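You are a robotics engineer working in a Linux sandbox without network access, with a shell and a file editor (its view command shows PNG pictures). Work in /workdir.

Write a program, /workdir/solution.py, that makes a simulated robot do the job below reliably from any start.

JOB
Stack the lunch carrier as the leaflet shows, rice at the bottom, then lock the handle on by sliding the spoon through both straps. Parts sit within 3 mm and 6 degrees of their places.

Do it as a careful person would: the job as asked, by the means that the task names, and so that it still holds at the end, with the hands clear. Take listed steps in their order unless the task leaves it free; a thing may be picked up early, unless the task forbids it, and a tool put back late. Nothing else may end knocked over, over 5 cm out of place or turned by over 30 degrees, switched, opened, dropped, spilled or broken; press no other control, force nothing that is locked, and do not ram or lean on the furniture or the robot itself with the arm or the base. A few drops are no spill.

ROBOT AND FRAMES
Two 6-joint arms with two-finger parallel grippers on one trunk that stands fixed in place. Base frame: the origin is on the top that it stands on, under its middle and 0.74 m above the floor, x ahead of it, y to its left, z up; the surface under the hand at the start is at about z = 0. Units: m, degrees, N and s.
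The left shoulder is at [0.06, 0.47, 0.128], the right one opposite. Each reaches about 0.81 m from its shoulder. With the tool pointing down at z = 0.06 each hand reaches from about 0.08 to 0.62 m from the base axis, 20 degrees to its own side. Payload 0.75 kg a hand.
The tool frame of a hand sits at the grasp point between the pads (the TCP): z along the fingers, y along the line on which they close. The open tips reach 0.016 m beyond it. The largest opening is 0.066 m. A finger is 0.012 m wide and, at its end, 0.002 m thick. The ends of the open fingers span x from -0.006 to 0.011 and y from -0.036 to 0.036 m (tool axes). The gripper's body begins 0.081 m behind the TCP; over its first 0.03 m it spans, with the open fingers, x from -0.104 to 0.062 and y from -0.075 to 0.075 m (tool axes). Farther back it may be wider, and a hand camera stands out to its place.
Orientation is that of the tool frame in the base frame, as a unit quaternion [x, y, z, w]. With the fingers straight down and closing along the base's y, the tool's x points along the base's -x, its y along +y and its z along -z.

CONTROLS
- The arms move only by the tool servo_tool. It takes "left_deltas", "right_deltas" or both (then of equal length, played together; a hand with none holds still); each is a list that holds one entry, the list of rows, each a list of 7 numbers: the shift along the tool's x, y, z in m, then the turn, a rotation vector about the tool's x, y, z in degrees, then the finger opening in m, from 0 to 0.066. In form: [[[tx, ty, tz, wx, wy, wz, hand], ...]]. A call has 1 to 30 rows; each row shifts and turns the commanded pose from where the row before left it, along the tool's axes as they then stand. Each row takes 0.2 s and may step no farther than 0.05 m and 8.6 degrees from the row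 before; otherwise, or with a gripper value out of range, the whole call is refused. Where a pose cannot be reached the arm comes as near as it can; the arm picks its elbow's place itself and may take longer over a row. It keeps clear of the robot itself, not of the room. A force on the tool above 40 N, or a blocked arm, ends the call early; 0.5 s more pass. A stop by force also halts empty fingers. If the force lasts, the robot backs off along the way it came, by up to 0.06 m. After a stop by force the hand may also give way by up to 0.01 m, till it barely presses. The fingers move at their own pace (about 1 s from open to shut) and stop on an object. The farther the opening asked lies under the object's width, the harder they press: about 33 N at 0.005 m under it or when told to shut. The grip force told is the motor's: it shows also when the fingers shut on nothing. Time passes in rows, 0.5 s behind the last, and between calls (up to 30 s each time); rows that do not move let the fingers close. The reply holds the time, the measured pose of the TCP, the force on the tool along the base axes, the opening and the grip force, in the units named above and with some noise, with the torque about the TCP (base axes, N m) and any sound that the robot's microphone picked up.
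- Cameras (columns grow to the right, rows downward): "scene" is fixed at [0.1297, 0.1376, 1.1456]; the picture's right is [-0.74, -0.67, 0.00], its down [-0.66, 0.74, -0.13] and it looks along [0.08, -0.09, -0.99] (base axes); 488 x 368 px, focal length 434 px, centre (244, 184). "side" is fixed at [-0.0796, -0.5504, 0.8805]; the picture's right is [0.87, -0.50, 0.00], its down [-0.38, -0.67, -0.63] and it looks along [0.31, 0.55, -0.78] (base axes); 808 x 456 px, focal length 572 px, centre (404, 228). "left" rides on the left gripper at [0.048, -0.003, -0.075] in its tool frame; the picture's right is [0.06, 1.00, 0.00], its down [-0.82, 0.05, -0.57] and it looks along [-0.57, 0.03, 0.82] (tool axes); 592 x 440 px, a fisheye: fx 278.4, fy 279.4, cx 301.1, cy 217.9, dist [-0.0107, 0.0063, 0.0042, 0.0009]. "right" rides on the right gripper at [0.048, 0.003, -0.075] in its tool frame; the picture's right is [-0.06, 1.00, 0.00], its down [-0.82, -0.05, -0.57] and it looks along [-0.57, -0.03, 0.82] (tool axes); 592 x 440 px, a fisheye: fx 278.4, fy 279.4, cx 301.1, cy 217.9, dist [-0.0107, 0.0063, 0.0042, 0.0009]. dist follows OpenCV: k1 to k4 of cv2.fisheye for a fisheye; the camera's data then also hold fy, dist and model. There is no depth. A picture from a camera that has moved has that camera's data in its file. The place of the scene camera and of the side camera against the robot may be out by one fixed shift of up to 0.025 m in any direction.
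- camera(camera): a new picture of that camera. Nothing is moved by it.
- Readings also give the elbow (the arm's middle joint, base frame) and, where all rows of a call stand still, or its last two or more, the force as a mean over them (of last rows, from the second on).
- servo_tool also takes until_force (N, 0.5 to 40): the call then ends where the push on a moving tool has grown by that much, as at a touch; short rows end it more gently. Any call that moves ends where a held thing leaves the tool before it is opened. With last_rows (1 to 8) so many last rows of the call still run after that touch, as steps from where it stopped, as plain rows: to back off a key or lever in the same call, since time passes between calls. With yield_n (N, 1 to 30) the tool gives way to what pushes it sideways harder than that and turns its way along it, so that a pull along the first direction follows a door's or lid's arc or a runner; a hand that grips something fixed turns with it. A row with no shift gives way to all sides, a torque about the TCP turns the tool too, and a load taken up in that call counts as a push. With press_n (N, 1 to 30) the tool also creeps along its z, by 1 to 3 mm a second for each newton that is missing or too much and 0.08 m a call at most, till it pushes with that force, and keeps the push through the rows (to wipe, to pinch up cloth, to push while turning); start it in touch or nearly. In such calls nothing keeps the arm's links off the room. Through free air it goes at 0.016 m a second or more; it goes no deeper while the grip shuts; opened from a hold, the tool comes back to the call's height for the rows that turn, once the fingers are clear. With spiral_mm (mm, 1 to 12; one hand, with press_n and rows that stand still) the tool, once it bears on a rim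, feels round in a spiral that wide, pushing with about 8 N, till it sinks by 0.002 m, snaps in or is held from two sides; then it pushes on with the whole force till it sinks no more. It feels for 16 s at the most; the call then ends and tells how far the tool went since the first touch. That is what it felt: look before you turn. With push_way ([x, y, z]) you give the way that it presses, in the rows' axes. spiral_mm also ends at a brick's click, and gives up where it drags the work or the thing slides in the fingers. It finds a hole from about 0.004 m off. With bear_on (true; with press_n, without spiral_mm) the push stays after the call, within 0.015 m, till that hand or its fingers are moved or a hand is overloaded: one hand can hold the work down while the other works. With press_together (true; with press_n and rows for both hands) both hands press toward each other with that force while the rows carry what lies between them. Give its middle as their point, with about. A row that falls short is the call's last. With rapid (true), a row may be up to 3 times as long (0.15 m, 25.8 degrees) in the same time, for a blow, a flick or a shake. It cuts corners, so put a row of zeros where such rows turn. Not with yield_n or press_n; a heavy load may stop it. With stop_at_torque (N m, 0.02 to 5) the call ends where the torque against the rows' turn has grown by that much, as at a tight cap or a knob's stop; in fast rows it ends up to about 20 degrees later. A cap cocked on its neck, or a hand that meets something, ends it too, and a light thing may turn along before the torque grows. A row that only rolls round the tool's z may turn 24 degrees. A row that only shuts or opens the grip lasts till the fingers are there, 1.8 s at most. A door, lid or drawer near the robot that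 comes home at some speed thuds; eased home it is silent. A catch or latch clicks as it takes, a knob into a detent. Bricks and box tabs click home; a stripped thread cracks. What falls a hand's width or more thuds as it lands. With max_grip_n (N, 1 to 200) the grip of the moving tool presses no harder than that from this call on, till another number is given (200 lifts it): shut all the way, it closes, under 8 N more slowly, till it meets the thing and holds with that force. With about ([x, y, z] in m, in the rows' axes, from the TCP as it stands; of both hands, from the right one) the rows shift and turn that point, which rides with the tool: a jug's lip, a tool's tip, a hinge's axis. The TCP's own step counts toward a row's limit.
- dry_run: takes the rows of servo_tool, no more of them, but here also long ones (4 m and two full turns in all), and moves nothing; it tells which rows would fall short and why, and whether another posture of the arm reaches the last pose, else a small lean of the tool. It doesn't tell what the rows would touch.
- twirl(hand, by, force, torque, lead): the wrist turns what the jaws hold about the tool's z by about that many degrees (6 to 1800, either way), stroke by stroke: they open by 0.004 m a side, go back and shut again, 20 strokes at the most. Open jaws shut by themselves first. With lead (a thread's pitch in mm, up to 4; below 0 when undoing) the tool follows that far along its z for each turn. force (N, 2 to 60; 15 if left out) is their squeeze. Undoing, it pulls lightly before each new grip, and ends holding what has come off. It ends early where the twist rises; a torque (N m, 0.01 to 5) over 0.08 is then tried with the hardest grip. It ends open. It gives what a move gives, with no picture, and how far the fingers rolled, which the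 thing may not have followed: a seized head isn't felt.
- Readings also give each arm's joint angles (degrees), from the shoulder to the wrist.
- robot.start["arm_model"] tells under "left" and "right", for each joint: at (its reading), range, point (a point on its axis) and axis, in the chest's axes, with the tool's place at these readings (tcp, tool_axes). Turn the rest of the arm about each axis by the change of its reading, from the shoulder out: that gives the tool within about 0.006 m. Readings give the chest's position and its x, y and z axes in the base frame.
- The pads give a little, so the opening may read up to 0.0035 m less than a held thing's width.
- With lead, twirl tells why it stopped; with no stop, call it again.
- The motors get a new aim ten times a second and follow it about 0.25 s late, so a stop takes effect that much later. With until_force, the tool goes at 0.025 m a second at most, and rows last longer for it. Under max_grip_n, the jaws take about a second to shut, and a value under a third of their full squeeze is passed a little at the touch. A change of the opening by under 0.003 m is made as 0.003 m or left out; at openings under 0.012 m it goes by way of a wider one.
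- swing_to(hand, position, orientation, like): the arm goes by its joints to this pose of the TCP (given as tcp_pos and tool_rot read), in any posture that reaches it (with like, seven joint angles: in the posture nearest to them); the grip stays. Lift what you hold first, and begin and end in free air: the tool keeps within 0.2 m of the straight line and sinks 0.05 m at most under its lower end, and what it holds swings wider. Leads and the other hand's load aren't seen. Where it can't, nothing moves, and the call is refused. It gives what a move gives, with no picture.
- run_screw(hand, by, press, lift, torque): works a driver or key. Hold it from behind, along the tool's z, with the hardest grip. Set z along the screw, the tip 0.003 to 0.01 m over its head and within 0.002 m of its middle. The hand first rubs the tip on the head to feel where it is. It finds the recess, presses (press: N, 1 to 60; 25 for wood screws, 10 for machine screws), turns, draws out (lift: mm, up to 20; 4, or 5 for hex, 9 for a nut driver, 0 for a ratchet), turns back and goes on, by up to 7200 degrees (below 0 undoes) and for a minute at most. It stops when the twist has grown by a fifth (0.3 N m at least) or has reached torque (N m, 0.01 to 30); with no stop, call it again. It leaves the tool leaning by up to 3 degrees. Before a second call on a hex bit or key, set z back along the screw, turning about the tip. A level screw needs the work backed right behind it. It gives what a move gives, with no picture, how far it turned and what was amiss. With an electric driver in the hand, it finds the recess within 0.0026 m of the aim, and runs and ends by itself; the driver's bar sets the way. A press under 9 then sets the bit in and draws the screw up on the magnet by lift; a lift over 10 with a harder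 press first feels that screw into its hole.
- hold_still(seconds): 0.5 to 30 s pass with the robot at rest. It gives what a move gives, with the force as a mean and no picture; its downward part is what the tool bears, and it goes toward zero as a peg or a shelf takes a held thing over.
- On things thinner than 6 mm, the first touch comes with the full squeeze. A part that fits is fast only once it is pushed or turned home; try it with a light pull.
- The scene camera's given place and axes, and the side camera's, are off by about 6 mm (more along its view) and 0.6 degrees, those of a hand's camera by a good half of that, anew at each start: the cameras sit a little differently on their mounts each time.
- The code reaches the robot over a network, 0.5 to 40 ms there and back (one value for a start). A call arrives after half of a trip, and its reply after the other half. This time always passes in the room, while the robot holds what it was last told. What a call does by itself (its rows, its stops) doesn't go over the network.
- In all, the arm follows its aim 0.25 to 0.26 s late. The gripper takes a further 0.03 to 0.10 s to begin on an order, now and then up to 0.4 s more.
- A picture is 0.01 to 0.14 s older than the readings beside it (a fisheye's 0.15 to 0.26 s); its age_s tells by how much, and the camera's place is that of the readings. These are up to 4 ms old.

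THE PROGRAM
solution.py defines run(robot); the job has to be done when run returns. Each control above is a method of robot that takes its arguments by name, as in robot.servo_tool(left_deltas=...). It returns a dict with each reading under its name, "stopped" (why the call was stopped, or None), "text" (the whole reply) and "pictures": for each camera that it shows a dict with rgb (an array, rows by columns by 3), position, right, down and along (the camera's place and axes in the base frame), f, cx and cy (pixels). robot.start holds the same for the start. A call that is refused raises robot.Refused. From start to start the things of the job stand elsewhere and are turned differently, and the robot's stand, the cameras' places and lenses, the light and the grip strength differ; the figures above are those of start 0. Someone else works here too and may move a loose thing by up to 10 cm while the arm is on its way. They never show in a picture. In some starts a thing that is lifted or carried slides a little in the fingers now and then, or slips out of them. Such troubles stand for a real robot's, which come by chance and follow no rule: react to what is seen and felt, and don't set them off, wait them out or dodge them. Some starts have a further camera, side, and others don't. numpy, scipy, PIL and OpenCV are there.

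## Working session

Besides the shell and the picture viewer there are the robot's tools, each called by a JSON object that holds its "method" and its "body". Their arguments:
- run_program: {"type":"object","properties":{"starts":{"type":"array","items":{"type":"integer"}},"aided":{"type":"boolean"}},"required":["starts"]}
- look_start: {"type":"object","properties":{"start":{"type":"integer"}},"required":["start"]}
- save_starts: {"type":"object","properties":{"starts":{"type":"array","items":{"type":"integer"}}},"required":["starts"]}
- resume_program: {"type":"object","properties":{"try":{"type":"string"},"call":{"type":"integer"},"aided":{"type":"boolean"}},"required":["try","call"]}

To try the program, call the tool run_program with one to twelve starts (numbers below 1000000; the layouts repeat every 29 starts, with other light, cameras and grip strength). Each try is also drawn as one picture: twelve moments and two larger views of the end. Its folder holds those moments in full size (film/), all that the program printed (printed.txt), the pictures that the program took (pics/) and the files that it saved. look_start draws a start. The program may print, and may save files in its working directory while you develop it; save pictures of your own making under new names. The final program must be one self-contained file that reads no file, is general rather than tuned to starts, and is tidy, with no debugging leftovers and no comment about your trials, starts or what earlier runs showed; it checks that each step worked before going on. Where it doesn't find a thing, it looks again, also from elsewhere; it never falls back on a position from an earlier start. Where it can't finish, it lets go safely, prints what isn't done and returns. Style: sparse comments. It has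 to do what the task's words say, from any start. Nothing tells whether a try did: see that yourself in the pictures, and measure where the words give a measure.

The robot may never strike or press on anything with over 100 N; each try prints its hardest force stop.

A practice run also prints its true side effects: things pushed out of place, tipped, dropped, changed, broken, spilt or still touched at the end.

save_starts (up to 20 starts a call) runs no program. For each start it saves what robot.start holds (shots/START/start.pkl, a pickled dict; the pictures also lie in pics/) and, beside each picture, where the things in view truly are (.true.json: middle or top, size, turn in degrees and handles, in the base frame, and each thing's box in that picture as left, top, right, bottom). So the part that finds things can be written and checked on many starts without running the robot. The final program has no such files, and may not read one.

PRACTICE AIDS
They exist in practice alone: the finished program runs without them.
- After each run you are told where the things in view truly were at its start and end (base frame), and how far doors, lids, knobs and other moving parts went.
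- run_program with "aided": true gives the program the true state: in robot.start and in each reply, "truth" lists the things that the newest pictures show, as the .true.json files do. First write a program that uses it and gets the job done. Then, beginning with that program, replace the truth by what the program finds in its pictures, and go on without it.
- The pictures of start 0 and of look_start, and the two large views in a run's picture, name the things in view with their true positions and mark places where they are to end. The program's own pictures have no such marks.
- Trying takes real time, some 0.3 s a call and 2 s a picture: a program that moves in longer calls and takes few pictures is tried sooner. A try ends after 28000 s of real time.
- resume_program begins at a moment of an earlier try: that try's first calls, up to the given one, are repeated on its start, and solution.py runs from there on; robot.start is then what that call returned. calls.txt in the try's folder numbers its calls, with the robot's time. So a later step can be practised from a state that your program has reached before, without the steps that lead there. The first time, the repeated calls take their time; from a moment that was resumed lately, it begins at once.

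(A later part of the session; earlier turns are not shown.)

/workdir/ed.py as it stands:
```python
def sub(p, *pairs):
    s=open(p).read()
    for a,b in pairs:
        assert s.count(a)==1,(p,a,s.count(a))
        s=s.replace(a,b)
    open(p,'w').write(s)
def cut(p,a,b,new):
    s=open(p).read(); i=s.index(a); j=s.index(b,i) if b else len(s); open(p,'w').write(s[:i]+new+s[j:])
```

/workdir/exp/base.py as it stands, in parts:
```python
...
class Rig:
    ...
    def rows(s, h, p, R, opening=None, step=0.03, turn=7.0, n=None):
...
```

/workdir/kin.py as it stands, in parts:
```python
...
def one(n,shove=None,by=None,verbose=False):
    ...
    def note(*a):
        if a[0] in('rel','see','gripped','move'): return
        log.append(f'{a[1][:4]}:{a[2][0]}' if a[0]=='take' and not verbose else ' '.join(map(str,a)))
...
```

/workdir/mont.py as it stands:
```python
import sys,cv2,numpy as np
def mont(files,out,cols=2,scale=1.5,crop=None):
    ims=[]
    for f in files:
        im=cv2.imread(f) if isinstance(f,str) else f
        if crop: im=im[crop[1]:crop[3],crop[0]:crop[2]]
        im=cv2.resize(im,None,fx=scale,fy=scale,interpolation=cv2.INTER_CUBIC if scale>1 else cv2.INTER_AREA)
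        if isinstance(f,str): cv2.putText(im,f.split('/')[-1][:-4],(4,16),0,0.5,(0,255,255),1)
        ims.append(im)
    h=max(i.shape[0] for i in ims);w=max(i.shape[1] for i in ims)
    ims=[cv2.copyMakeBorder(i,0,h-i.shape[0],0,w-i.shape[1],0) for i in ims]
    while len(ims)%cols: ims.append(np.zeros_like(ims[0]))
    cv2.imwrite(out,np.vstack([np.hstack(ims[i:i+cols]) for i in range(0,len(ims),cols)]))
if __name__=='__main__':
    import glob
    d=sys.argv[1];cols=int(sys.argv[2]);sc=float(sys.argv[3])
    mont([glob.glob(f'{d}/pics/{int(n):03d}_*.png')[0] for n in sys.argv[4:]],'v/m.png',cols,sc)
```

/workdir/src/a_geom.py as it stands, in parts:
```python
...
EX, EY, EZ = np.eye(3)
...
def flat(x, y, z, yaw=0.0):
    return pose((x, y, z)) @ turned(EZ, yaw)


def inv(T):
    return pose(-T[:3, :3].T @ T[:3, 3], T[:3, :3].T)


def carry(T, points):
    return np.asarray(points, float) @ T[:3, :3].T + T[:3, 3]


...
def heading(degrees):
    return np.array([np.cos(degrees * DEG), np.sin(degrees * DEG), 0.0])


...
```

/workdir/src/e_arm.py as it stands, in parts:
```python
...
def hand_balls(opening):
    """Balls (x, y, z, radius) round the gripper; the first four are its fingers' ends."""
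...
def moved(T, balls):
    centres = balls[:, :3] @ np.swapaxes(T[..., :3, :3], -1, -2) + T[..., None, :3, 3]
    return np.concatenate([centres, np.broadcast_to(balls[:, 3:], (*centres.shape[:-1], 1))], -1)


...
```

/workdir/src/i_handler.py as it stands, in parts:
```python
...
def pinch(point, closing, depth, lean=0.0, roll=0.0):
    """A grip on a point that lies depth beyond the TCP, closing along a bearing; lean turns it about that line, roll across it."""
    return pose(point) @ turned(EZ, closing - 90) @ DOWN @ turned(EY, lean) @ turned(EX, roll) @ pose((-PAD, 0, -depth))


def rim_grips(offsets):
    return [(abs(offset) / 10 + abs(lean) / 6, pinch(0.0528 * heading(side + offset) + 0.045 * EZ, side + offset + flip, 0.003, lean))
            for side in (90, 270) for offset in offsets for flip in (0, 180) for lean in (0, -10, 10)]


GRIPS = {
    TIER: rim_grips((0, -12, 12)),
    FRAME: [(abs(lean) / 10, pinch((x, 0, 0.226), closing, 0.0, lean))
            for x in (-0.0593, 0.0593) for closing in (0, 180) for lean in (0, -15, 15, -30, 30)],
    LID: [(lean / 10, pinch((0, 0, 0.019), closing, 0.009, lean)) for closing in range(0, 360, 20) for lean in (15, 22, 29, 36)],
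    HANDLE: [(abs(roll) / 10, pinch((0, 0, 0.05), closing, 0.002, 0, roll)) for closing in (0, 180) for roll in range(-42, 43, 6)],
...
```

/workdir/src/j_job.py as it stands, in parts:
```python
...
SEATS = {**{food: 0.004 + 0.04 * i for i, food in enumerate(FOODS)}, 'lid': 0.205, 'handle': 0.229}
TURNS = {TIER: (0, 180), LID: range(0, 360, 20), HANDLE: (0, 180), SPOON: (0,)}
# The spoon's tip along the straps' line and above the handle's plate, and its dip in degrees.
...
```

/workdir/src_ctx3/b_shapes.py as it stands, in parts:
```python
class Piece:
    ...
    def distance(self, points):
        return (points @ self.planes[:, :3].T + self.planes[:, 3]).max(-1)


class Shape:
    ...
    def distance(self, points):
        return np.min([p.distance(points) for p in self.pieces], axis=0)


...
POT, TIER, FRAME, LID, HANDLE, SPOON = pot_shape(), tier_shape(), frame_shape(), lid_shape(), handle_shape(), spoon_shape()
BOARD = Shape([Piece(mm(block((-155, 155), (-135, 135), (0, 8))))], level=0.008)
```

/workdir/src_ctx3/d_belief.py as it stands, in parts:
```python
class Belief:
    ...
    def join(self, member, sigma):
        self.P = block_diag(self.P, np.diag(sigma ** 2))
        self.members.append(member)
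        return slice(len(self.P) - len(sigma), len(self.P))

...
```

```bash
cat /tmp/k1.txt /tmp/k2.txt | sed 's/ pics[0-9]*//; s/fram:l rice:l//; s/lid:r hand:r spoo:r//; s/koot:l bean:l beet:l//' | cut -c1-200 | head -50
```

```text
the lid is out of reach
the lid is out of reach
the lid is out of reach
the lid is out of reach
the lid is out of reach
the lid is out of reach
the lid is out of reach
the lid is out of reach
the lid is out of reach
the lid is out of reach
0 FAIL 306s rows465s [0.28 0.04]  samb:r samb:l  TROUBLE the lid is out of reach TROUBLE the lid is out of reach TROUBLE the lid is out of reach TROUBLE the lid is out of reach TROUBLE the lid is out 
the lid is out of reach
the lid is out of reach
the lid is out of reach
the lid is out of reach
the lid is out of reach
the lid is out of reach
the lid is out of reach
the lid is out of reach
the lid is out of reach
the lid is out of reach
2 FAIL 271s rows446s [0.28 0.04]  samb:r samb:l  TROUBLE the lid is out of reach TROUBLE the lid is out of reach TROUBLE the lid is out of reach TROUBLE the lid is out of reach TROUBLE the lid is out 
the lid is out of reach
the lid is out of reach
the lid is out of reach
the lid is out of reach
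the lid is out of reach
the lid is out of reach
the lid is out of reach
the lid is out of reach
the lid is out of reach
the lid is out of reach
1 FAIL 307s rows418s [0.28 0.04]  samb:l  TROUBLE the lid is out of reach TROUBLE the lid is out of reach TROUBLE the lid is out of reach TROUBLE the lid is out of reach TROUBLE the lid is out of reac
the lid is out of reach
the lid is out of reach
the lid is out of reach
the lid is out of reach
the lid is out of reach
the lid is out of reach
the lid is out of reach
the lid is out of reach
the lid is out of reach
the lid is out of reach
3 FAIL 286s rows419s [0.28 0.04]  samb:l  TROUBLE the lid is out of reach TROUBLE the lid is out of reach TROUBLE the lid is out of reach TROUBLE the lid is out of reach TROUBLE the lid is out of reac
```

```bash
kill -- -$(cat /tmp/bash_jobs.1000/884253ba5b3b/pid); cd /workdir && export OMP_NUM_THREADS=1 OPENBLAS_NUM_THREADS=1 && python - <<'E'
from dev import *
def worst(T,op,others):
    B=moved(T,hand_balls(op)); out=[]
    for n,sh,P in others:
        d=sh.distance(carry(inv(P),B[:,:3]))-B[:,3]; out.append(f'{n} {d.min()*1000:.0f}(b{d.argmin()})')
    return ' '.join(out)
for closing in (0,40,90,140,270):
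  for lean in (15,36):
    G=pinch((0,0,.019),closing,.009,lean); print('lid',closing,lean,worst(flat(0,0,.205)@G,.046,[('frame',FRAME,np.eye(4)),('tier',TIER,flat(0,0,.164))]),'| table',worst(flat(0,0,.008)@G,.046,[('board',BOARD,np.eye(4))]))
for off in (0,-12,12):
  for lean in (0,-10,10):
    G=pinch(0.0528*heading(90+off)+.045*EZ,90+off,.003,lean); print('tier',off,lean,[worst(flat(0,0,z)@G,.026,[('',FRAME,np.eye(4))]) for z in (.004,.044,.084,.124,.164)])
E
```

```text
lid 0 15 frame 8(b4) tier 8(b0) | table board 12(b0)
lid 0 36 frame 8(b5) tier 8(b0) | table board 12(b0)
lid 40 15 frame 2(b7) tier 8(b0) | table board 12(b0)
lid 40 36 frame -10(b7) tier 8(b0) | table board 12(b0)
lid 90 15 frame 17(b6) tier 8(b0) | table board 12(b0)
lid 90 36 frame 9(b6) tier 8(b0) | table board 12(b0)
lid 140 15 frame 2(b6) tier 8(b0) | table board 12(b0)
lid 140 36 frame -10(b6) tier 8(b0) | table board 12(b0)
lid 270 15 frame 17(b6) tier 8(b0) | table board 12(b0)
lid 270 36 frame 9(b6) tier 8(b0) | table board 12(b0)
tier 0 0 [' 10(b17)', ' 10(b17)', ' 10(b17)', ' 13(b17)', ' 24(b10)']
tier 0 -10 [' 4(b19)', ' 4(b19)', ' 4(b19)', ' 18(b14)', ' 20(b8)']
tier 0 10 [' 4(b19)', ' 4(b19)', ' 4(b19)', ' 5(b14)', ' 13(b10)']
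tier -12 0 [' -2(b18)', ' -2(b18)', ' -2(b18)', ' 7(b17)', ' 19(b10)']
tier -12 -10 [' -4(b17)', ' -4(b17)', ' -4(b17)', ' 18(b17)', ' 26(b8)']
tier -12 10 [' -6(b18)', ' -6(b18)', ' -6(b18)', ' -1(b14)', ' 9(b10)']
tier 12 0 [' 10(b16)', ' 10(b16)', ' 10(b16)', ' 10(b16)', ' 26(b8)']
tier 12 -10 [' -3(b20)', ' -3(b20)', ' 1(b19)', ' 8(b16)', ' 16(b8)']
tier 12 10 [' 8(b19)', ' 8(b19)', ' 8(b19)', ' 8(b12)', ' 19(b10)']
```

```bash
cd /workdir && export OMP_NUM_THREADS=1 OPENBLAS_NUM_THREADS=1 && python - <<'E'
from ed import *
sub('src/i_handler.py',("for closing in range(0, 360, 20)","for closing in range(0, 360, 15)"),("rim_grips((0, -12, 12))","rim_grips((0, -6, 6, -12, 12))"))
sub('src/j_job.py',("LID: range(0, 360, 20)","LID: range(0, 360, 15)"))
sub('kin.py',("        if a[0] in('rel'","        if a[0]=='TROUBLE' and sum('TROUBLE' in l for l in log)>1: raise KeyError\n        if a[0] in('rel'"))
E
cat > kall.sh <<'E'
#!/bin/bash
cd /workdir; export OMP_NUM_THREADS=1 OPENBLAS_NUM_THREADS=1
python kin.py $(seq 0 2 28) > /tmp/k1.txt 2>&1 &  python kin.py $(seq 1 2 28) > /tmp/k2.txt 2>&1; wait
cat /tmp/k1.txt /tmp/k2.txt | grep "^[0-9]" | sort -n | sed 's/ pics[0-9]*//; s/ rows[0-9]*s//; s/fram:l rice:l//; s/lid:r hand:r spoo:r//; s/koot:l bean:l beet:l//; s/\[0\.\([0-9]*\) *\(-\?\)0\.\([0-9 ]*\)\]/\1,\2\3/' | cut -c1-170
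E
chmod +x kall.sh; ./kall.sh
```

```text
0 ok 13s 28,04  samb:l  
1 ok 14s 28,04  samb:l  
2 ok 18s 28,04  samb:r samb:l  
3 ok 11s 28,04  samb:l  
4 ok 15s 28,04  samb:r samb:l  
5 ok 17s 28,04  samb:r samb:l  
6 ok 15s 28,04  samb:r samb:l  
7 ok 16s 28,04  samb:r samb:l  
8 ok 15s 28,04  samb:r samb:l  
9 ok 15s 28,05  samb:r samb:l  
10 ok 16s 28,04  samb:r samb:l  
11 ok 16s 28,04  samb:r samb:l  
12 ok 14s 28,04  samb:r samb:l  
13 ok 17s 29,04  samb:l  
14 ok 15s 28,05  samb:r samb:l koot:l tight10 bean:l beet:l 
15 ok 14s 28,04  samb:r samb:l  
16 ok 13s 24,09  samb:l  
17 ok 13s 28,05  samb:l  
18 ok 16s 27,04  samb:r samb:l  
19 ok 15s 28,04  samb:r samb:l  
20 ok 12s 28,06  samb:l  
21 ok 14s 28,04  samb:r samb:l  
22 ok 19s 28,04  samb:l koot:l  
23 ok 13s 28,04  samb:r samb:l  
24 ok 14s 28,04  samb:l  
25 ok 14s 28,04  samb:r samb:l koot:l tight9 bean:l beet:l 
26 ok 14s 28,05  samb:r samb:l  
27 ok 14s 28,04  samb:r samb:l  
28 ok 22s 28,04  samb:r samb:l koot:l bean:l noway slow4 TROUBLE the left arm has no free way noway bean:l beet:l 
```

```bash
cd /workdir && ls && wc -l src/*.py && cat src/a_geom.py src/e_arm.py
```

```text
build.py
dev.py
ed.py
exp
kall.sh
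kin.py
lg.sh
mont.py
pics
runs
shots
show.py
solution.py
src
src_ctx3
start0
t1.py
t10.py
t11.py
t12.py
t13.py
t14.py
t15.py
t16.py
t17.py
t18.py
t19.py
t2.py
t20.py
t21.py
t22.py
t23.py
t24.py
t25.py
t26.py
t27.py
t3.py
t4.py
t5.py
t6.py
t7.py
t8.py
t9.py
tab.py
v
  108 src/a_geom.py
  157 src/b_shapes.py
  255 src/c_vision.py
   56 src/d_belief.py
  243 src/e_arm.py
  187 src/f_world.py
  101 src/g_finder.py
   90 src/h_scout.py
  133 src/i_handler.py
  308 src/j_job.py
 1638 total
from contextlib import contextmanager
from functools import cached_property
from itertools import combinations

import cv2
import numpy as np
from scipy.linalg import block_diag, eigh
from scipy.optimize import linear_sum_assignment
from scipy.sparse.csgraph import dijkstra
from scipy.spatial import ConvexHull
from scipy.spatial.transform import Rotation

DEG = np.pi / 180
EX, EY, EZ = np.eye(3)


def note(*a):
    pass


def unit(v):
    return v / (np.linalg.norm(v, axis=-1, keepdims=True) + 1e-12)


def spin(v):
    return Rotation.from_rotvec(v).as_matrix()


def rotvec(R):
    return Rotation.from_matrix(R).as_rotvec()


def pose(p=(0, 0, 0), R=None):
    T = np.eye(4)
    T[:3, 3] = p
    if R is not None:
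        T[:3, :3] = R
    return T


def turned(axis, degrees):
    return pose(R=spin(axis * degrees * DEG))


def flat(x, y, z, yaw=0.0):
    return pose((x, y, z)) @ turned(EZ, yaw)


def inv(T):
    return pose(-T[:3, :3].T @ T[:3, 3], T[:3, :3].T)


def carry(T, points):
    return np.asarray(points, float) @ T[:3, :3].T + T[:3, 3]


def raised(T, height):
    return pose(EZ * height) @ T


def backed(T, distance):
    return T @ pose(-EZ * distance)


def nudged(T, d):
    """T shifted by d[:3] and turned about its own origin by d[3:], both in the outer axes."""
    return pose(T[:3, 3] + d[:3], spin(d[3:]) @ T[:3, :3])


def gap(T, base):
    """The nudge that takes base to T."""
    return np.r_[T[:3, 3] - base[:3, 3], rotvec(T[:3, :3] @ base[:3, :3].T)]


def lever(arm):
    """Turns a nudge about one point into the same nudge about a point that lies arm away."""
    L = np.eye(6)
    L[:3, 3:] = np.cross(arm, np.eye(3))
    return L


def yaw_of(T):
    return np.arctan2(T[1, 0] - T[0, 1], T[0, 0] + T[1, 1]) / DEG


def tilt_of(T):
    return np.arccos(np.clip(T[2, 2], -1, 1)) / DEG


def levelled(T, z=0.0):
    return flat(T[0, 3], T[1, 3], z, yaw_of(T))


def wrap(degrees, period=360.0):
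    return (degrees + period / 2) % period - period / 2


def heading(degrees):
    return np.array([np.cos(degrees * DEG), np.sin(degrees * DEG), 0.0])


def bearing(v):
    return np.arctan2(v[1], v[0]) / DEG


def spread(shift_mm, turn_deg):
    """Standard deviations of a nudge."""
    return np.r_[np.ones(3) * shift_mm * 1e-3, np.ones(3) * turn_deg * DEG]


class Trouble(Exception):
    pass


DOWN = pose(R=np.diag([-1.0, 1.0, -1.0]))
FLANGE = pose((0.1997, 0, 0)) @ turned(EY, -90) @ DOWN
UPPER_ARM, FOREARM = np.array([0.06, 0, 0.3]), 0.3
AXES = (2, 1, 1, 0, 1, 0)
LOWEST = np.array([-100, -29, 29, -100, 12, -166]) * DEG
HIGHEST = np.array([100, 66, 165, 100, 122, 166]) * DEG
WOBBLE = spread(0.8, 0.3)
OPEN = 0.066


def hinge(axis, angles):
    T = np.tile(np.eye(4), (*np.shape(angles), 1, 1))
    i, j = (axis + 1) % 3, (axis + 2) % 3
    T[..., i, i] = T[..., j, j] = np.cos(angles)
    T[..., j, i], T[..., i, j] = np.sin(angles), -np.sin(angles)
    return T


def links(shoulder, q):
    """The frames of the six joints and of the tool, for one posture or many."""
    before = (pose(shoulder), np.eye(4), pose(UPPER_ARM) @ turned(EY, -90), np.eye(4), pose(EX * FOREARM), np.eye(4))
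    T, frames = np.eye(4), []
    for j, (axis, step) in enumerate(zip(AXES, before)):
        T = T @ step @ hinge(axis, q[..., j])
        frames.append(T)
    return frames + [T @ FLANGE]


def posture(shoulder, T):
    """The joint angles for one tool pose or many; out of reach the arm is taken as stretched."""
    hand = T @ inv(FLANGE)
    x, y, z = np.moveaxis(hand[..., :3, 3] - shoulder, -1, 0)
    a, b, d = np.linalg.norm(UPPER_ARM), FOREARM, np.sqrt(x * x + y * y + z * z)
    bent = np.arctan2(UPPER_ARM[0], UPPER_ARM[2])
    waist = np.arctan2(y, x)
    upper = np.arctan2(np.hypot(x, y), z) - np.arccos(np.clip((a * a + d * d - b * b) / (2 * a * d), -1, 1)) - bent
    elbow = np.pi - np.arccos(np.clip((a * a + b * b - d * d) / (2 * a * b), -1, 1)) + bent
    M = hinge(1, np.pi / 2 - upper - elbow) @ hinge(2, -waist) @ hand
    return np.stack([waist, upper, elbow, np.arctan2(M[..., 1, 0], -M[..., 2, 0]), np.arccos(M[..., 0, 0].clip(-1, 1)),
                     np.arctan2(M[..., 0, 1], M[..., 0, 2])], -1)


def leeway(q):
    """Degrees that the nearest joint has left."""
    return np.minimum(q - LOWEST, HIGHEST - q).min(-1) / DEG


def eased(count):
    return (1 - np.cos(np.pi * np.arange(1, count + 1) / count)) / 2


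def hand_balls(opening):
    """Balls (x, y, z, radius) round the gripper; the first four are its fingers' ends."""
    half = opening * 500
    finger = [(4, half + 1, 10, 6), (2, half + 5, -8, 12), (8, half + 12, -32, 15), (-10, half + 12, -38, 16),
              (10, half + 16, -60, 21), (-10, half + 16, -62, 20), (-3, 53, -96, 26), (-3, 20, -98, 29)]
    body = [(48, 0, -82, 19), (-78, 0, -100, 30), (-45, 0, -122, 30), (0, 0, -135, 36), (0, 0, -170, 36)]
    return mm([(x, side * y, z, r) for x, y, z, r in finger for side in (-1, 1)] + body)


def moved(T, balls):
    centres = balls[:, :3] @ np.swapaxes(T[..., :3, :3], -1, -2) + T[..., None, :3, 3]
    return np.concatenate([centres, np.broadcast_to(balls[:, 3:], (*centres.shape[:-1], 1))], -1)


class Lag:
    """Learns how far each joint rests from its aim: an offset, sag under the hand and under a tier, friction, and a local rest."""

    def __init__(self):
        self.weights = DEG * np.array([[0, 0, 0, 0.1, 0, 0], [-0.8, 2.6, 0.3, 0, 1.6, 0], [0.5, -1.3, 1.1, 0.2, 0.6, 0],
                                       [0, -3, 6, 0.15, 0, 0], [0, 5, 6, 0.15, 0, 0], [0, 0, 0, 0.15, 0, 0]])
        self.local = 0.3 * DEG
        self.P = np.array([np.diag(DEG * np.array([0.3, 1.5, tier, 0.1, 0.4, 0.3])) ** 2 for tier in (0, 0.4, 0.6, 4, 4, 4)])

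    @staticmethod
    def terms(q, way, load):
        frames = links(np.zeros(3), q)

        def levers(point):
            return np.array([T[:3, axis] @ np.cross(EZ, point - T[:3, 3]) for axis, T in zip(AXES, frames)])

        hand = levers((frames[4][:3, 3] + frames[6][:3, 3]) / 2)
        tier = levers(carry(frames[6], load.local[:3, 3])) if load and load.shape is TIER else np.zeros(6)
        return np.stack([np.ones(6), hand, tier, -way, -way * np.abs(hand), np.ones(6)], 1) * np.abs(way)[:, None]

    def expect(self, terms):
        return (terms * self.weights).sum(1)

    def fade(self, travel):
        keep = np.exp(-travel / (25 * DEG))
        self.weights[:, -1] *= keep
        self.P[:, -1] *= keep
        self.P[:, :, -1] *= keep
        self.P[:, -1, -1] += self.local ** 2 * (1 - keep ** 2)

    def learn(self, terms, lag):
        linked = np.einsum('jab,jb->ja', self.P, terms)
        gain = linked / ((linked * terms).sum(1) + (0.18 * DEG) ** 2)[:, None]
        self.weights += gain * (lag - self.expect(terms)).clip(-DEG, DEG)[:, None]
        self.P -= gain[:, :, None] * linked[:, None]


class Arm:
    """One arm: its readings, its errors as the filter knows them, and its motions in true poses."""

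    def __init__(self, world, side):
        self.world, self.side, self.belief = world, side, world.belief
        start = world.robot.start
        self.shoulder = np.add(start['chest position'], start['arm_model'][side]['point'][1])
        self.errors = np.zeros(9)
        self.block = self.belief.join(self, np.r_[np.array([1.5, 0.7, 0.7, 3.5, 0.9, 2.0]) * DEG, 0.003, 0.003, 0.002])
        self.tool = Node(self.belief, self, np.eye(4), WOBBLE)
        self.q = None
        self.read(start)
        self.command, self.asked = self.reading, None
        self.lag = Lag()
        self.blank = View(start['pictures'][side])
        self.blank.clear[self.blank.silhouette(finger_shape(OPEN), self.reading, 10)] = 0
        self.mount = inv(self.reading) @ self.blank.T
        self.camera = Node(self.belief, self.tool, self.mount, np.r_[0.004, 0.003, 0.005, np.full(3, 0.4 * DEG)])
        self.fingers = Node(self.belief, self.tool, np.eye(4), np.zeros(6), name='fingers')
        self.held = None

    def read(self, reply):
        self.opening = reply[self.side + '_opening']
        self.stands_at(pose(reply[self.side + '_tcp_pos'], Rotation.from_quat(reply[self.side + '_tool_rot']).as_matrix()))

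    def stands_at(self, reading):
        q = posture(self.shoulder, reading)
        if self.q is not None:
            keep = np.exp(-np.linalg.norm(q - self.q) / (50 * DEG))
            self.tool.local = nudged(np.eye(4), keep * gap(self.tool.local, np.eye(4)))
            self.belief.loosen(self.tool.block, WOBBLE * np.sqrt(1 - keep ** 2), keep)
        self.reading, self.q = reading, q
        self.correct(0)

    def correct(self, step):
        self.errors = self.errors + step
        self.frames = self.true_links(self.q)

    def true_links(self, q):
        return links(self.shoulder + self.errors[6:], q + self.errors[:6])

    def pose(self):
        return self.frames[-1]

    def slopes(self, point):
        H = np.zeros((6, len(self.belief.P)))
        own = H[:, self.block]
        for j, (axis, T) in enumerate(zip(AXES, self.frames)):
            own[:, j] = np.r_[np.cross(T[:3, axis], point - T[:3, 3]), T[:3, axis]]
        own[:3, 6:] = np.eye(3)
        return H

    def joints(self, T):
        return posture(self.shoulder + self.errors[6:], T @ inv(self.tool.local)) - self.errors[:6]

    def balls(self, q, opening=None):
        frames = self.true_links(q)
        forearm = mm([(x, 0, 0, 36) for x in range(0, 301, 50)])
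        upper = mm([(0, 0, z, 45) for z in (0, 80, 160, 240)])
        hand = hand_balls(self.opening if opening is None else opening)
        return np.concatenate([moved(frames[-1] @ self.tool.local, hand), moved(frames[2], forearm), moved(frames[1], upper)], -2)

    def servo(self, rows):
        for i in range(0, len(rows), 30):
            try:
                reply = self.world.robot.servo_tool(**{self.side + '_deltas': [rows[i:i + 30]]})
            except self.world.robot.Refused as refusal:
                self.command = self.reading
                raise Trouble(f'the {self.side} arm refuses a move: {refusal}')
            for arm in self.world.arms:
                arm.read(reply)
            if reply['stopped']:
                self.command = self.reading
                raise Trouble(f'the {self.side} arm {reply["stopped"]}')

    def play(self, path, free=True):
        """Goes through postures, one a row, with each joint's aim led by as much as it trails."""
        resting = self.q - posture(self.shoulder, self.command)
        way, anchor, rows = np.zeros(6), self.q, []
        for q in path:
            goes = np.abs(q - anchor) > 0.05 * DEG
            self.lag.fade(np.linalg.norm(q - anchor) + 0.75 * DEG / len(path))
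            way, anchor = np.where(goes, np.sign(q - anchor), way), np.where(goes, q, anchor)
            terms = self.lag.terms(anchor, way, self.held)
            aim = links(self.shoulder, anchor - np.where(way, self.lag.expect(terms), resting))[-1]
            step = inv(self.command) @ aim
            turn = rotvec(step[:3, :3])
            count = int(max(np.linalg.norm(step[:3, 3]) / 0.048, np.linalg.norm(turn) / (8.3 * DEG))) + 1
            for k in range(count):
                shift = spin(-turn * k / count) @ step[:3, 3] / count
                rows.append([*map(float, shift), *map(float, turn / count / DEG), self.asked])
            self.command = aim
        before = self.q
        self.servo(rows + [[0.0] * 6 + [self.asked]])
        note('move', self, before, path, way, free)
        if free:
            self.lag.learn(terms, self.q - posture(self.shoulder, self.command))

    def line(self, start, goal, pace):
        d = gap(goal, start)
        count = int(1.6 * max(np.linalg.norm(d[:3]) / pace, np.linalg.norm(d[3:]) / (300 * pace * DEG))) + 2
        return self.joints(scatter(start, eased(count)[:, None] * d))

    def glide(self, goal, pace=0.012, free=True):
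        """Takes the tool straight to a pose, by pace metres a row at most; free says that it touches nothing."""
        path = self.line(self.tool.pose(), goal, pace)
        if leeway(path[-1]) < min(-4, leeway(self.q)):
            raise Trouble(f'a pose is out of the {self.side} arm\'s reach')
        self.play(path, free)

    def retreat(self, distance):
        self.play(self.line(self.tool.pose(), backed(self.tool.pose(), distance), 0.012), free=False)

    def miss(self, goal):
        """How far the load, or else the fingers' ends, are from where a pose would have them; height counts less."""
        points = carry(self.held.local, self.held.shape.balls[:, :3]) if self.held else hand_balls(self.opening)[:4, :3]
        return np.linalg.norm((carry(goal, points) - carry(self.tool.pose(), points)) * (1, 1, 0.6), axis=1).max()

    def settle(self, goal, within, tries):
        for _ in range(tries):
            if self.miss(goal) < within:
                return
            self.glide(goal, 0.005)

    def pause(self):
        self.servo([[0.0] * 6 + [self.asked]] * 2)

    def grip(self, opening):
        if opening != self.asked:
            self.asked = float(opening)
            self.pause()

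    def holding(self, T):
        """The tool pose that puts the held thing at T."""
        return T @ inv(self.held.local)
```

```bash
cd /workdir && cat src/j_job.py
```

```text
ORDER = (*FOODS, 'lid', 'handle', 'spoon')
STAND = np.array([0.28, 0.04])
STRAP_TOP, PLATE_TOP = 0.248, 0.2323
SEATS = {**{food: 0.004 + 0.04 * i for i, food in enumerate(FOODS)}, 'lid': 0.205, 'handle': 0.229}
TURNS = {TIER: (0, 180), LID: range(0, 360, 15), HANDLE: (0, 180), SPOON: (0,)}
# The spoon's tip along the straps' line and above the handle's plate, and its dip in degrees.
SPOON_WAY = ((-0.1, 0.008, 0), (-0.08, 0.006, 1), (-0.066, 0.003, 1), (-0.066, 0, 1), (-0.052, 0, 0.7), (0, 0, 0.5),
             (0.051, 0, 0.4), (0.067, 0, 0.3), (0.078, 0, 0), (0.078, 0, 0))
SHOVED = np.r_[0.0045, 0.0045, 0, 0, 0, 3 * DEG]


def way_in(part, turn):
    """The poses, against the frame's axis, by which a part goes in; the last is its place."""
    if part.shape is SPOON:
        return [flat(tip, 0, PLATE_TOP + above, 180) @ turned(EY, -dip) @ pose(EX * 0.1008) for tip, above, dip in SPOON_WAY]
    seat = SEATS[part.name]
    heights = {TIER: (STRAP_TOP - 0.022, seat + 0.012), LID: (seat + 0.01,), HANDLE: (STRAP_TOP + 0.004, STRAP_TOP - 0.01)}
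    return [flat(0, 0, z, turn) for z in (STRAP_TOP + 0.009, *heights[part.shape], seat)]


class Job(Handler):
    """The steps of the leaflet."""

    stand, turn, stacked = None, None, 0

    @property
    def frame(self):
        return self.named('frame')

    def carrier(self):
        """The frame and the parts that were seen to sit on it, from the bottom up."""
        return [self.frame, *map(self.named, ORDER[:self.stacked])]

    def axis(self):
        """The frame's level pose, with its x along the straps away from the right shoulder."""
        F = levelled(self.frame.pose(), self.frame.pose()[2, 3])
        return F if F[:3, 0] @ (F[:3, 3] - self.right.shoulder) > 0 else F @ turned(EZ, 180)

    def against_axis(self, part):
        return inv(self.axis()) @ part.pose()

    def courses(self, part, turns):
        ways = [way_in(part, turn) for turn in turns]
        return [[self.axis() @ P for P in (way[0], way[len(way) // 2], way[-1])] for way in ways]

    def seated(self, part):
        T, place, points = self.against_axis(part), way_in(part, 0)[-1], part.shape.balls[:, :3]
        askew = part.shape.period and abs(wrap(yaw_of(T) - yaw_of(place), part.shape.period)) > 5
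        rise = (carry(T, points) - carry(place, points))[:, 2]
        return not askew and np.linalg.norm(gap(T, place)[:2]) < 0.0032 and rise.max() < 0.0035 and rise.min() > -0.006

    def engaged(self, part):
        """Whether a part is on its way into the carrier, or in it."""
        x, y, z = self.against_axis(part)[:3, 3]
        if part.shape is SPOON:
            return -0.2 < x < 0.05 and abs(y) < 0.02 and z > 0.2
        return part is not self.frame and np.hypot(x, y) < 0.03

    def sees_carrier(self, view, slack=SHOVED):
        fits = [self.see(view, self.frame, slack=slack)] + [self.see(view, part) for part in self.carrier()[1:][-1:]]
        return sum(fit.found.sum() for fit in fits) > 0.33 * sum(fit.extent for fit in fits) + 3

    def stand_frame(self):
        """Sets the empty frame where both arms reach it, with its straps in line with the right arm."""
        self.find_carrier()
        frame = self.frame
        spots, now = self.spots(frame, 0.014), levelled(frame.pose(), frame.pose()[2, 3])
        cost = np.linalg.norm((spots[:, :2] - STAND) * (0.6, 1), axis=1) + 10 * spots[:, 2]
        for arm in self.arms:
            self.park(self.other(arm))
            for spot in spots[np.argsort(cost)[:12]]:
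                turn = wrap(bearing(spot - self.right.shoulder) - yaw_of(now), 180)
                for by in (turn, turn - 180 * np.sign(turn)):
                    shift = np.r_[spot - now[:3, 3], 0, 0, by * DEG]
                    course, end = [raised(nudged(now, t * shift), 0.012) for t in np.linspace(0, 1, 30)], nudged(now, shift)
                    chosen = self.choose(arm, frame, now, GRIPS[FRAME], [course + [raised(end, 0.055)]])
                    if chosen and np.abs(np.diff(arm.joints(np.array(course) @ chosen[0]), axis=0)).max() < 30 * DEG:
                        return self.move_frame(arm, chosen[0], course, end)
        raise Trouble('the frame has no place to stand')

    def move_frame(self, arm, grip, course, end):
        self.take(arm, self.frame, grip)
        arm.glide(arm.holding(course[0]), 0.005)
        arm.play(arm.joints(arm.holding(np.array(course))))
        arm.glide(arm.holding(raised(end, -0.002)), 0.004, free=False)
        self.let_go(arm, None, end, UPRIGHT)
        self.stand = end
        arm.grip(OPEN)
        self.see(self.picture(arm), self.frame)
        if not (self.sees_carrier(self.look_at(arm, self.frame)) and self.stands()):
            raise Trouble('the frame does not stand where it was set')

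    def stands(self):
        if self.stand is None:
            return False
        T = inv(self.stand) @ self.frame.pose()
        return np.linalg.norm(T[:2, 3]) < 0.018 and abs(wrap(yaw_of(T), 180)) < 10

    def lift(self, arm):
        """Takes the held thing off the table, or out of the carrier the way it goes in."""
        thing = arm.held
        if self.engaged(thing):
            x, _, z = (way_in(thing, 0)[0] - self.against_axis(thing))[:3, 3]
            way = x * self.axis()[:3, 0] if thing.shape is SPOON else max(0, z) * EZ
            arm.glide(pose(way) @ arm.tool.pose(), 0.006, free=False)
        elif thing.pose()[2, 3] < 0.04:
            arm.glide(raised(arm.tool.pose(), 0.05))

    def relay(self, part, arm, courses):
        """Has a part set down where the arm can take it along one of the courses."""
        spots, choice = self.spots(part, 0.03), ANY_RIM_GRIPS if part.shape is TIER else GRIPS[part.shape]
        spots[:, 2] -= min(0, part.shape.balls[:, 2].min())
        for helper in (self.other(arm), arm):
            self.park(self.other(helper))
            reach = np.max([np.linalg.norm(spots[:, :2] - a.shoulder[:2], axis=1) for a in (arm, helper)], 0)
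            for spot in spots[np.argsort(np.maximum(reach, 0.36) + self.rng.uniform(0, 0.01, len(spots)))[:15]]:
                places = [flat(*spot, bearing(spot - arm.shoulder) + yaw) for yaw in (90, 270, 120, 300, 60, 240, 0, 180)]
                places = [P for P in places if self.choose(arm, part, P, GRIPS[part.shape], courses)]
                chosen = places and self.choose(helper, part, part.pose(), choice, [[raised(P, 0.04), P] for P in places])
                if chosen:
                    self.take(helper, part, chosen[0])
                    self.lift(helper)
                    self.check_load(helper)
                    return self.set_down(helper, chosen[1][-1])
        raise Trouble(f'the {part.name} is out of reach')

    def fetch(self, arm, part):
        """Takes a part up with a grip that allows it to go in, and notes its turn against the frame's axis."""
        self.turn = None
        for _ in range(3):
            self.park(self.other(arm))
            courses = self.courses(part, TURNS[part.shape])
            chosen = self.choose(arm, part, part.pose(), GRIPS[part.shape], courses)
            if chosen:
                self.turn = yaw_of(inv(self.axis()) @ chosen[1][-1])
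                self.take(arm, part, chosen[0])
                self.lift(arm)
                return self.check_load(arm)
            self.relay(part, arm, courses)
        raise Trouble(f'the {part.name} is out of reach')

    def post(self, arm, part):
        """Sets the other hand where it sees a part go in and is out of the arm's way."""
        looker, toward = self.other(arm), yaw_of(self.axis())
        keep_off = list(arm.balls(arm.joints(arm.holding(np.array(self.courses(part, [self.turn])[0])))))
        if part.shape is TIER:
            points, pick = FRAME.balls[:, :3], ((0.18, 0.28), (45, 75), (toward + 30, toward + 75))
        else:
            points = mm(np.vstack([block((-70, -59, 0, 59, 70), (-15, 15), (230, 245)), block([0], (0, 14, 27), (280, 300))]))
            pick = (0.09, 0.15), (30, 55), (toward - 115, toward - 65)
        self.vantage(looker, carry(self.axis(), points), np.ones(len(points)), *pick, 0, keep_off)
        if not self.sees_carrier(self.picture(looker), 3 * SHOVED):
            raise Trouble('the carrier is not where it was')

    def watch(self, arm):
        """Looks at the load and the carrier with both hands."""
        own, others = self.picture(arm), self.picture(self.other(arm))
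        if not self.sees_load(arm, own):
            raise Trouble(f'the {arm.held.name} is not seen in the fingers')
        if not self.sees_carrier(others):
            raise Trouble('the carrier is not where it was')
        self.see(others, arm.held)
        self.sees_carrier(own, None)
        note('rel', arm.held, self.frame)

    def insert(self, arm, part, offset):
        """Takes the held part in, looking at it and setting it right at each stage."""
        def goal(P):
            return arm.holding(self.axis() @ pose(offset) @ P)

        *stages, place = way_in(part, self.turn)
        self.travel(arm, goal(stages[0]))
        for stage in stages:
            if stage is not stages[0]:
                arm.glide(goal(stage), np.clip(arm.miss(goal(stage)) / 12, 0.003, 0.008))
            self.watch(arm)
            if stage is not stages[0] and arm.miss(goal(stage)) > 0.005:
                raise Trouble(f'the {part.name} is caught on its way in')
            for _ in range(3):
                if arm.miss(goal(stage)) < 0.0015:
                    break
                arm.settle(goal(stage), 0.0011, 6)
                self.watch(arm)
        arm.glide(goal(raised(place, -0.001 if part.shape is SPOON else -0.0035)), 0.003, free=False)
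        self.watch(arm)
        if not self.seated(part):
            raise Trouble(f'the {part.name} does not go home')
        self.let_go(arm, self.frame, self.axis() @ place, 2 * BUILT)

    def inspect(self, part, hands):
        self.stacked = ORDER.index(part.name)
        seen = [self.see(self.picture(hand), part, slack=SLID).good for hand in hands]
        note('rel', part, self.frame)
        if not (any(seen) and self.seated(part)):
            raise Trouble(f'the {part.name} does not sit in its place')
        self.stacked += 1

    def fit(self, part, offset):
        arm = self.left if part.shape is TIER else self.right
        if not (self.stacked or self.stands() or self.engaged(part)):
            if arm.held:
                self.set_down(arm, part.home)
            self.stand_frame()
        if not arm.held:
            self.fetch(arm, part)
        self.post(arm, part)
        self.insert(arm, part, offset)
        self.inspect(part, (arm, self.other(arm)))

    def clear(self, arm, keep):
        """Gets a hand clear of everything; what it still holds is put back, unless it may keep a sound grip."""
        arm.pause()
        thing = arm.held
        if thing and grips(arm, thing):
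            self.lift(arm)
            if not (keep and self.sees_load(arm, self.picture(arm))):
                self.set_down(arm, thing.home)
            return
        if thing:
            arm.held = None
            if thing is self.frame:
                thing.put(None, levelled(thing.pose()), UPRIGHT)
            elif self.engaged(thing):
                T = thing.pose()
                thing.put(self.frame, T if thing.shape is SPOON else levelled(T, self.axis()[2, 3] + SEATS[thing.name]), SLID)
            else:
                thing.put(None, levelled(thing.pose(), RESTS[thing.shape][0]), NEW)
        if arm.asked == 0:
            arm.grip(min(OPEN, arm.opening + 0.012))
        if self.room(arm, arm.q[None])[0] < 0.015:
            arm.retreat(0.04)

    def find_carrier(self):
        """Looks at the frame and, where it has been moved, for it."""
        for widen in (0, 3, 8, 8) if self.stacked else (0,):
            with self.above(OVER_FRAME if widen else OVER_PARTS):
                view = self.look_at(self.lookers(self.frame)[0], self.frame)
            if widen:
                self.frame.loosen(widen * SHOVED)
                self.see(view, self.carrier()[-1], 0.4)
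            if self.sees_carrier(view, 3 * SHOVED):
                return
        self.find_again(self.frame)

    def recover(self, keep):
        """Gets the hands clear after a trouble, and looks where things are now."""
        for arm in self.arms:
            self.clear(arm, keep and self.turn is not None and arm.held is not self.frame)
        self.find_carrier()
        part = self.handled
        if part is None or part in self.carrier() or any(arm.held for arm in self.arms):
            return
        if self.engaged(part) and any(self.see(self.look_at(hand, part), part, 0.4, 2 * SLID).good for hand in self.lookers(part)):
            self.stacked += int(self.seated(part))
        else:
            part.put(None, levelled(part.pose()), NEW)
            self.find_again(part)

    def do(self):
        self.survey()
        note('surveyed')
        troubles = 0
        for _ in range(40):
            try:
                if troubles:
                    self.recover(keep=troubles % 3 > 0)
                if self.stacked == len(ORDER):
                    self.park(self.right)
                    return self.inspect(self.named('spoon'), [self.left])
                self.fit(self.named(ORDER[self.stacked]), self.rng.normal(0, 0.001, 3) * (troubles > 1))
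                troubles = 0
            except Trouble as trouble:
                print(trouble)
                note('TROUBLE', trouble)
                troubles += 1
                if troubles == 10:
                    return

    def leave(self):
        """Lets go of anything that is held and takes the hands away."""
        def lower(arm):
            arm.glide(arm.holding(levelled(arm.held.pose(), 0.006)), 0.005, free=False)

        for arm in self.arms:
            if arm.held or arm.asked == 0:
                attempt(self.clear, arm, False)
            if arm.held:
                attempt(lower, arm)
                attempt(self.let_go, arm, None, arm.held.pose(), NEW)
        for arm in self.arms[::-1]:
            attempt(self.park, arm)


def attempt(action, *arguments):
    try:
        action(*arguments)
    except Trouble as trouble:
        print(trouble)


def run(robot):
    job = Job(robot)
    attempt(job.do)
    job.leave()
    undone = ORDER[job.stacked:]
    print('not in place: ' + ', '.join(undone) if undone else 'the carrier is stacked and locked')
```

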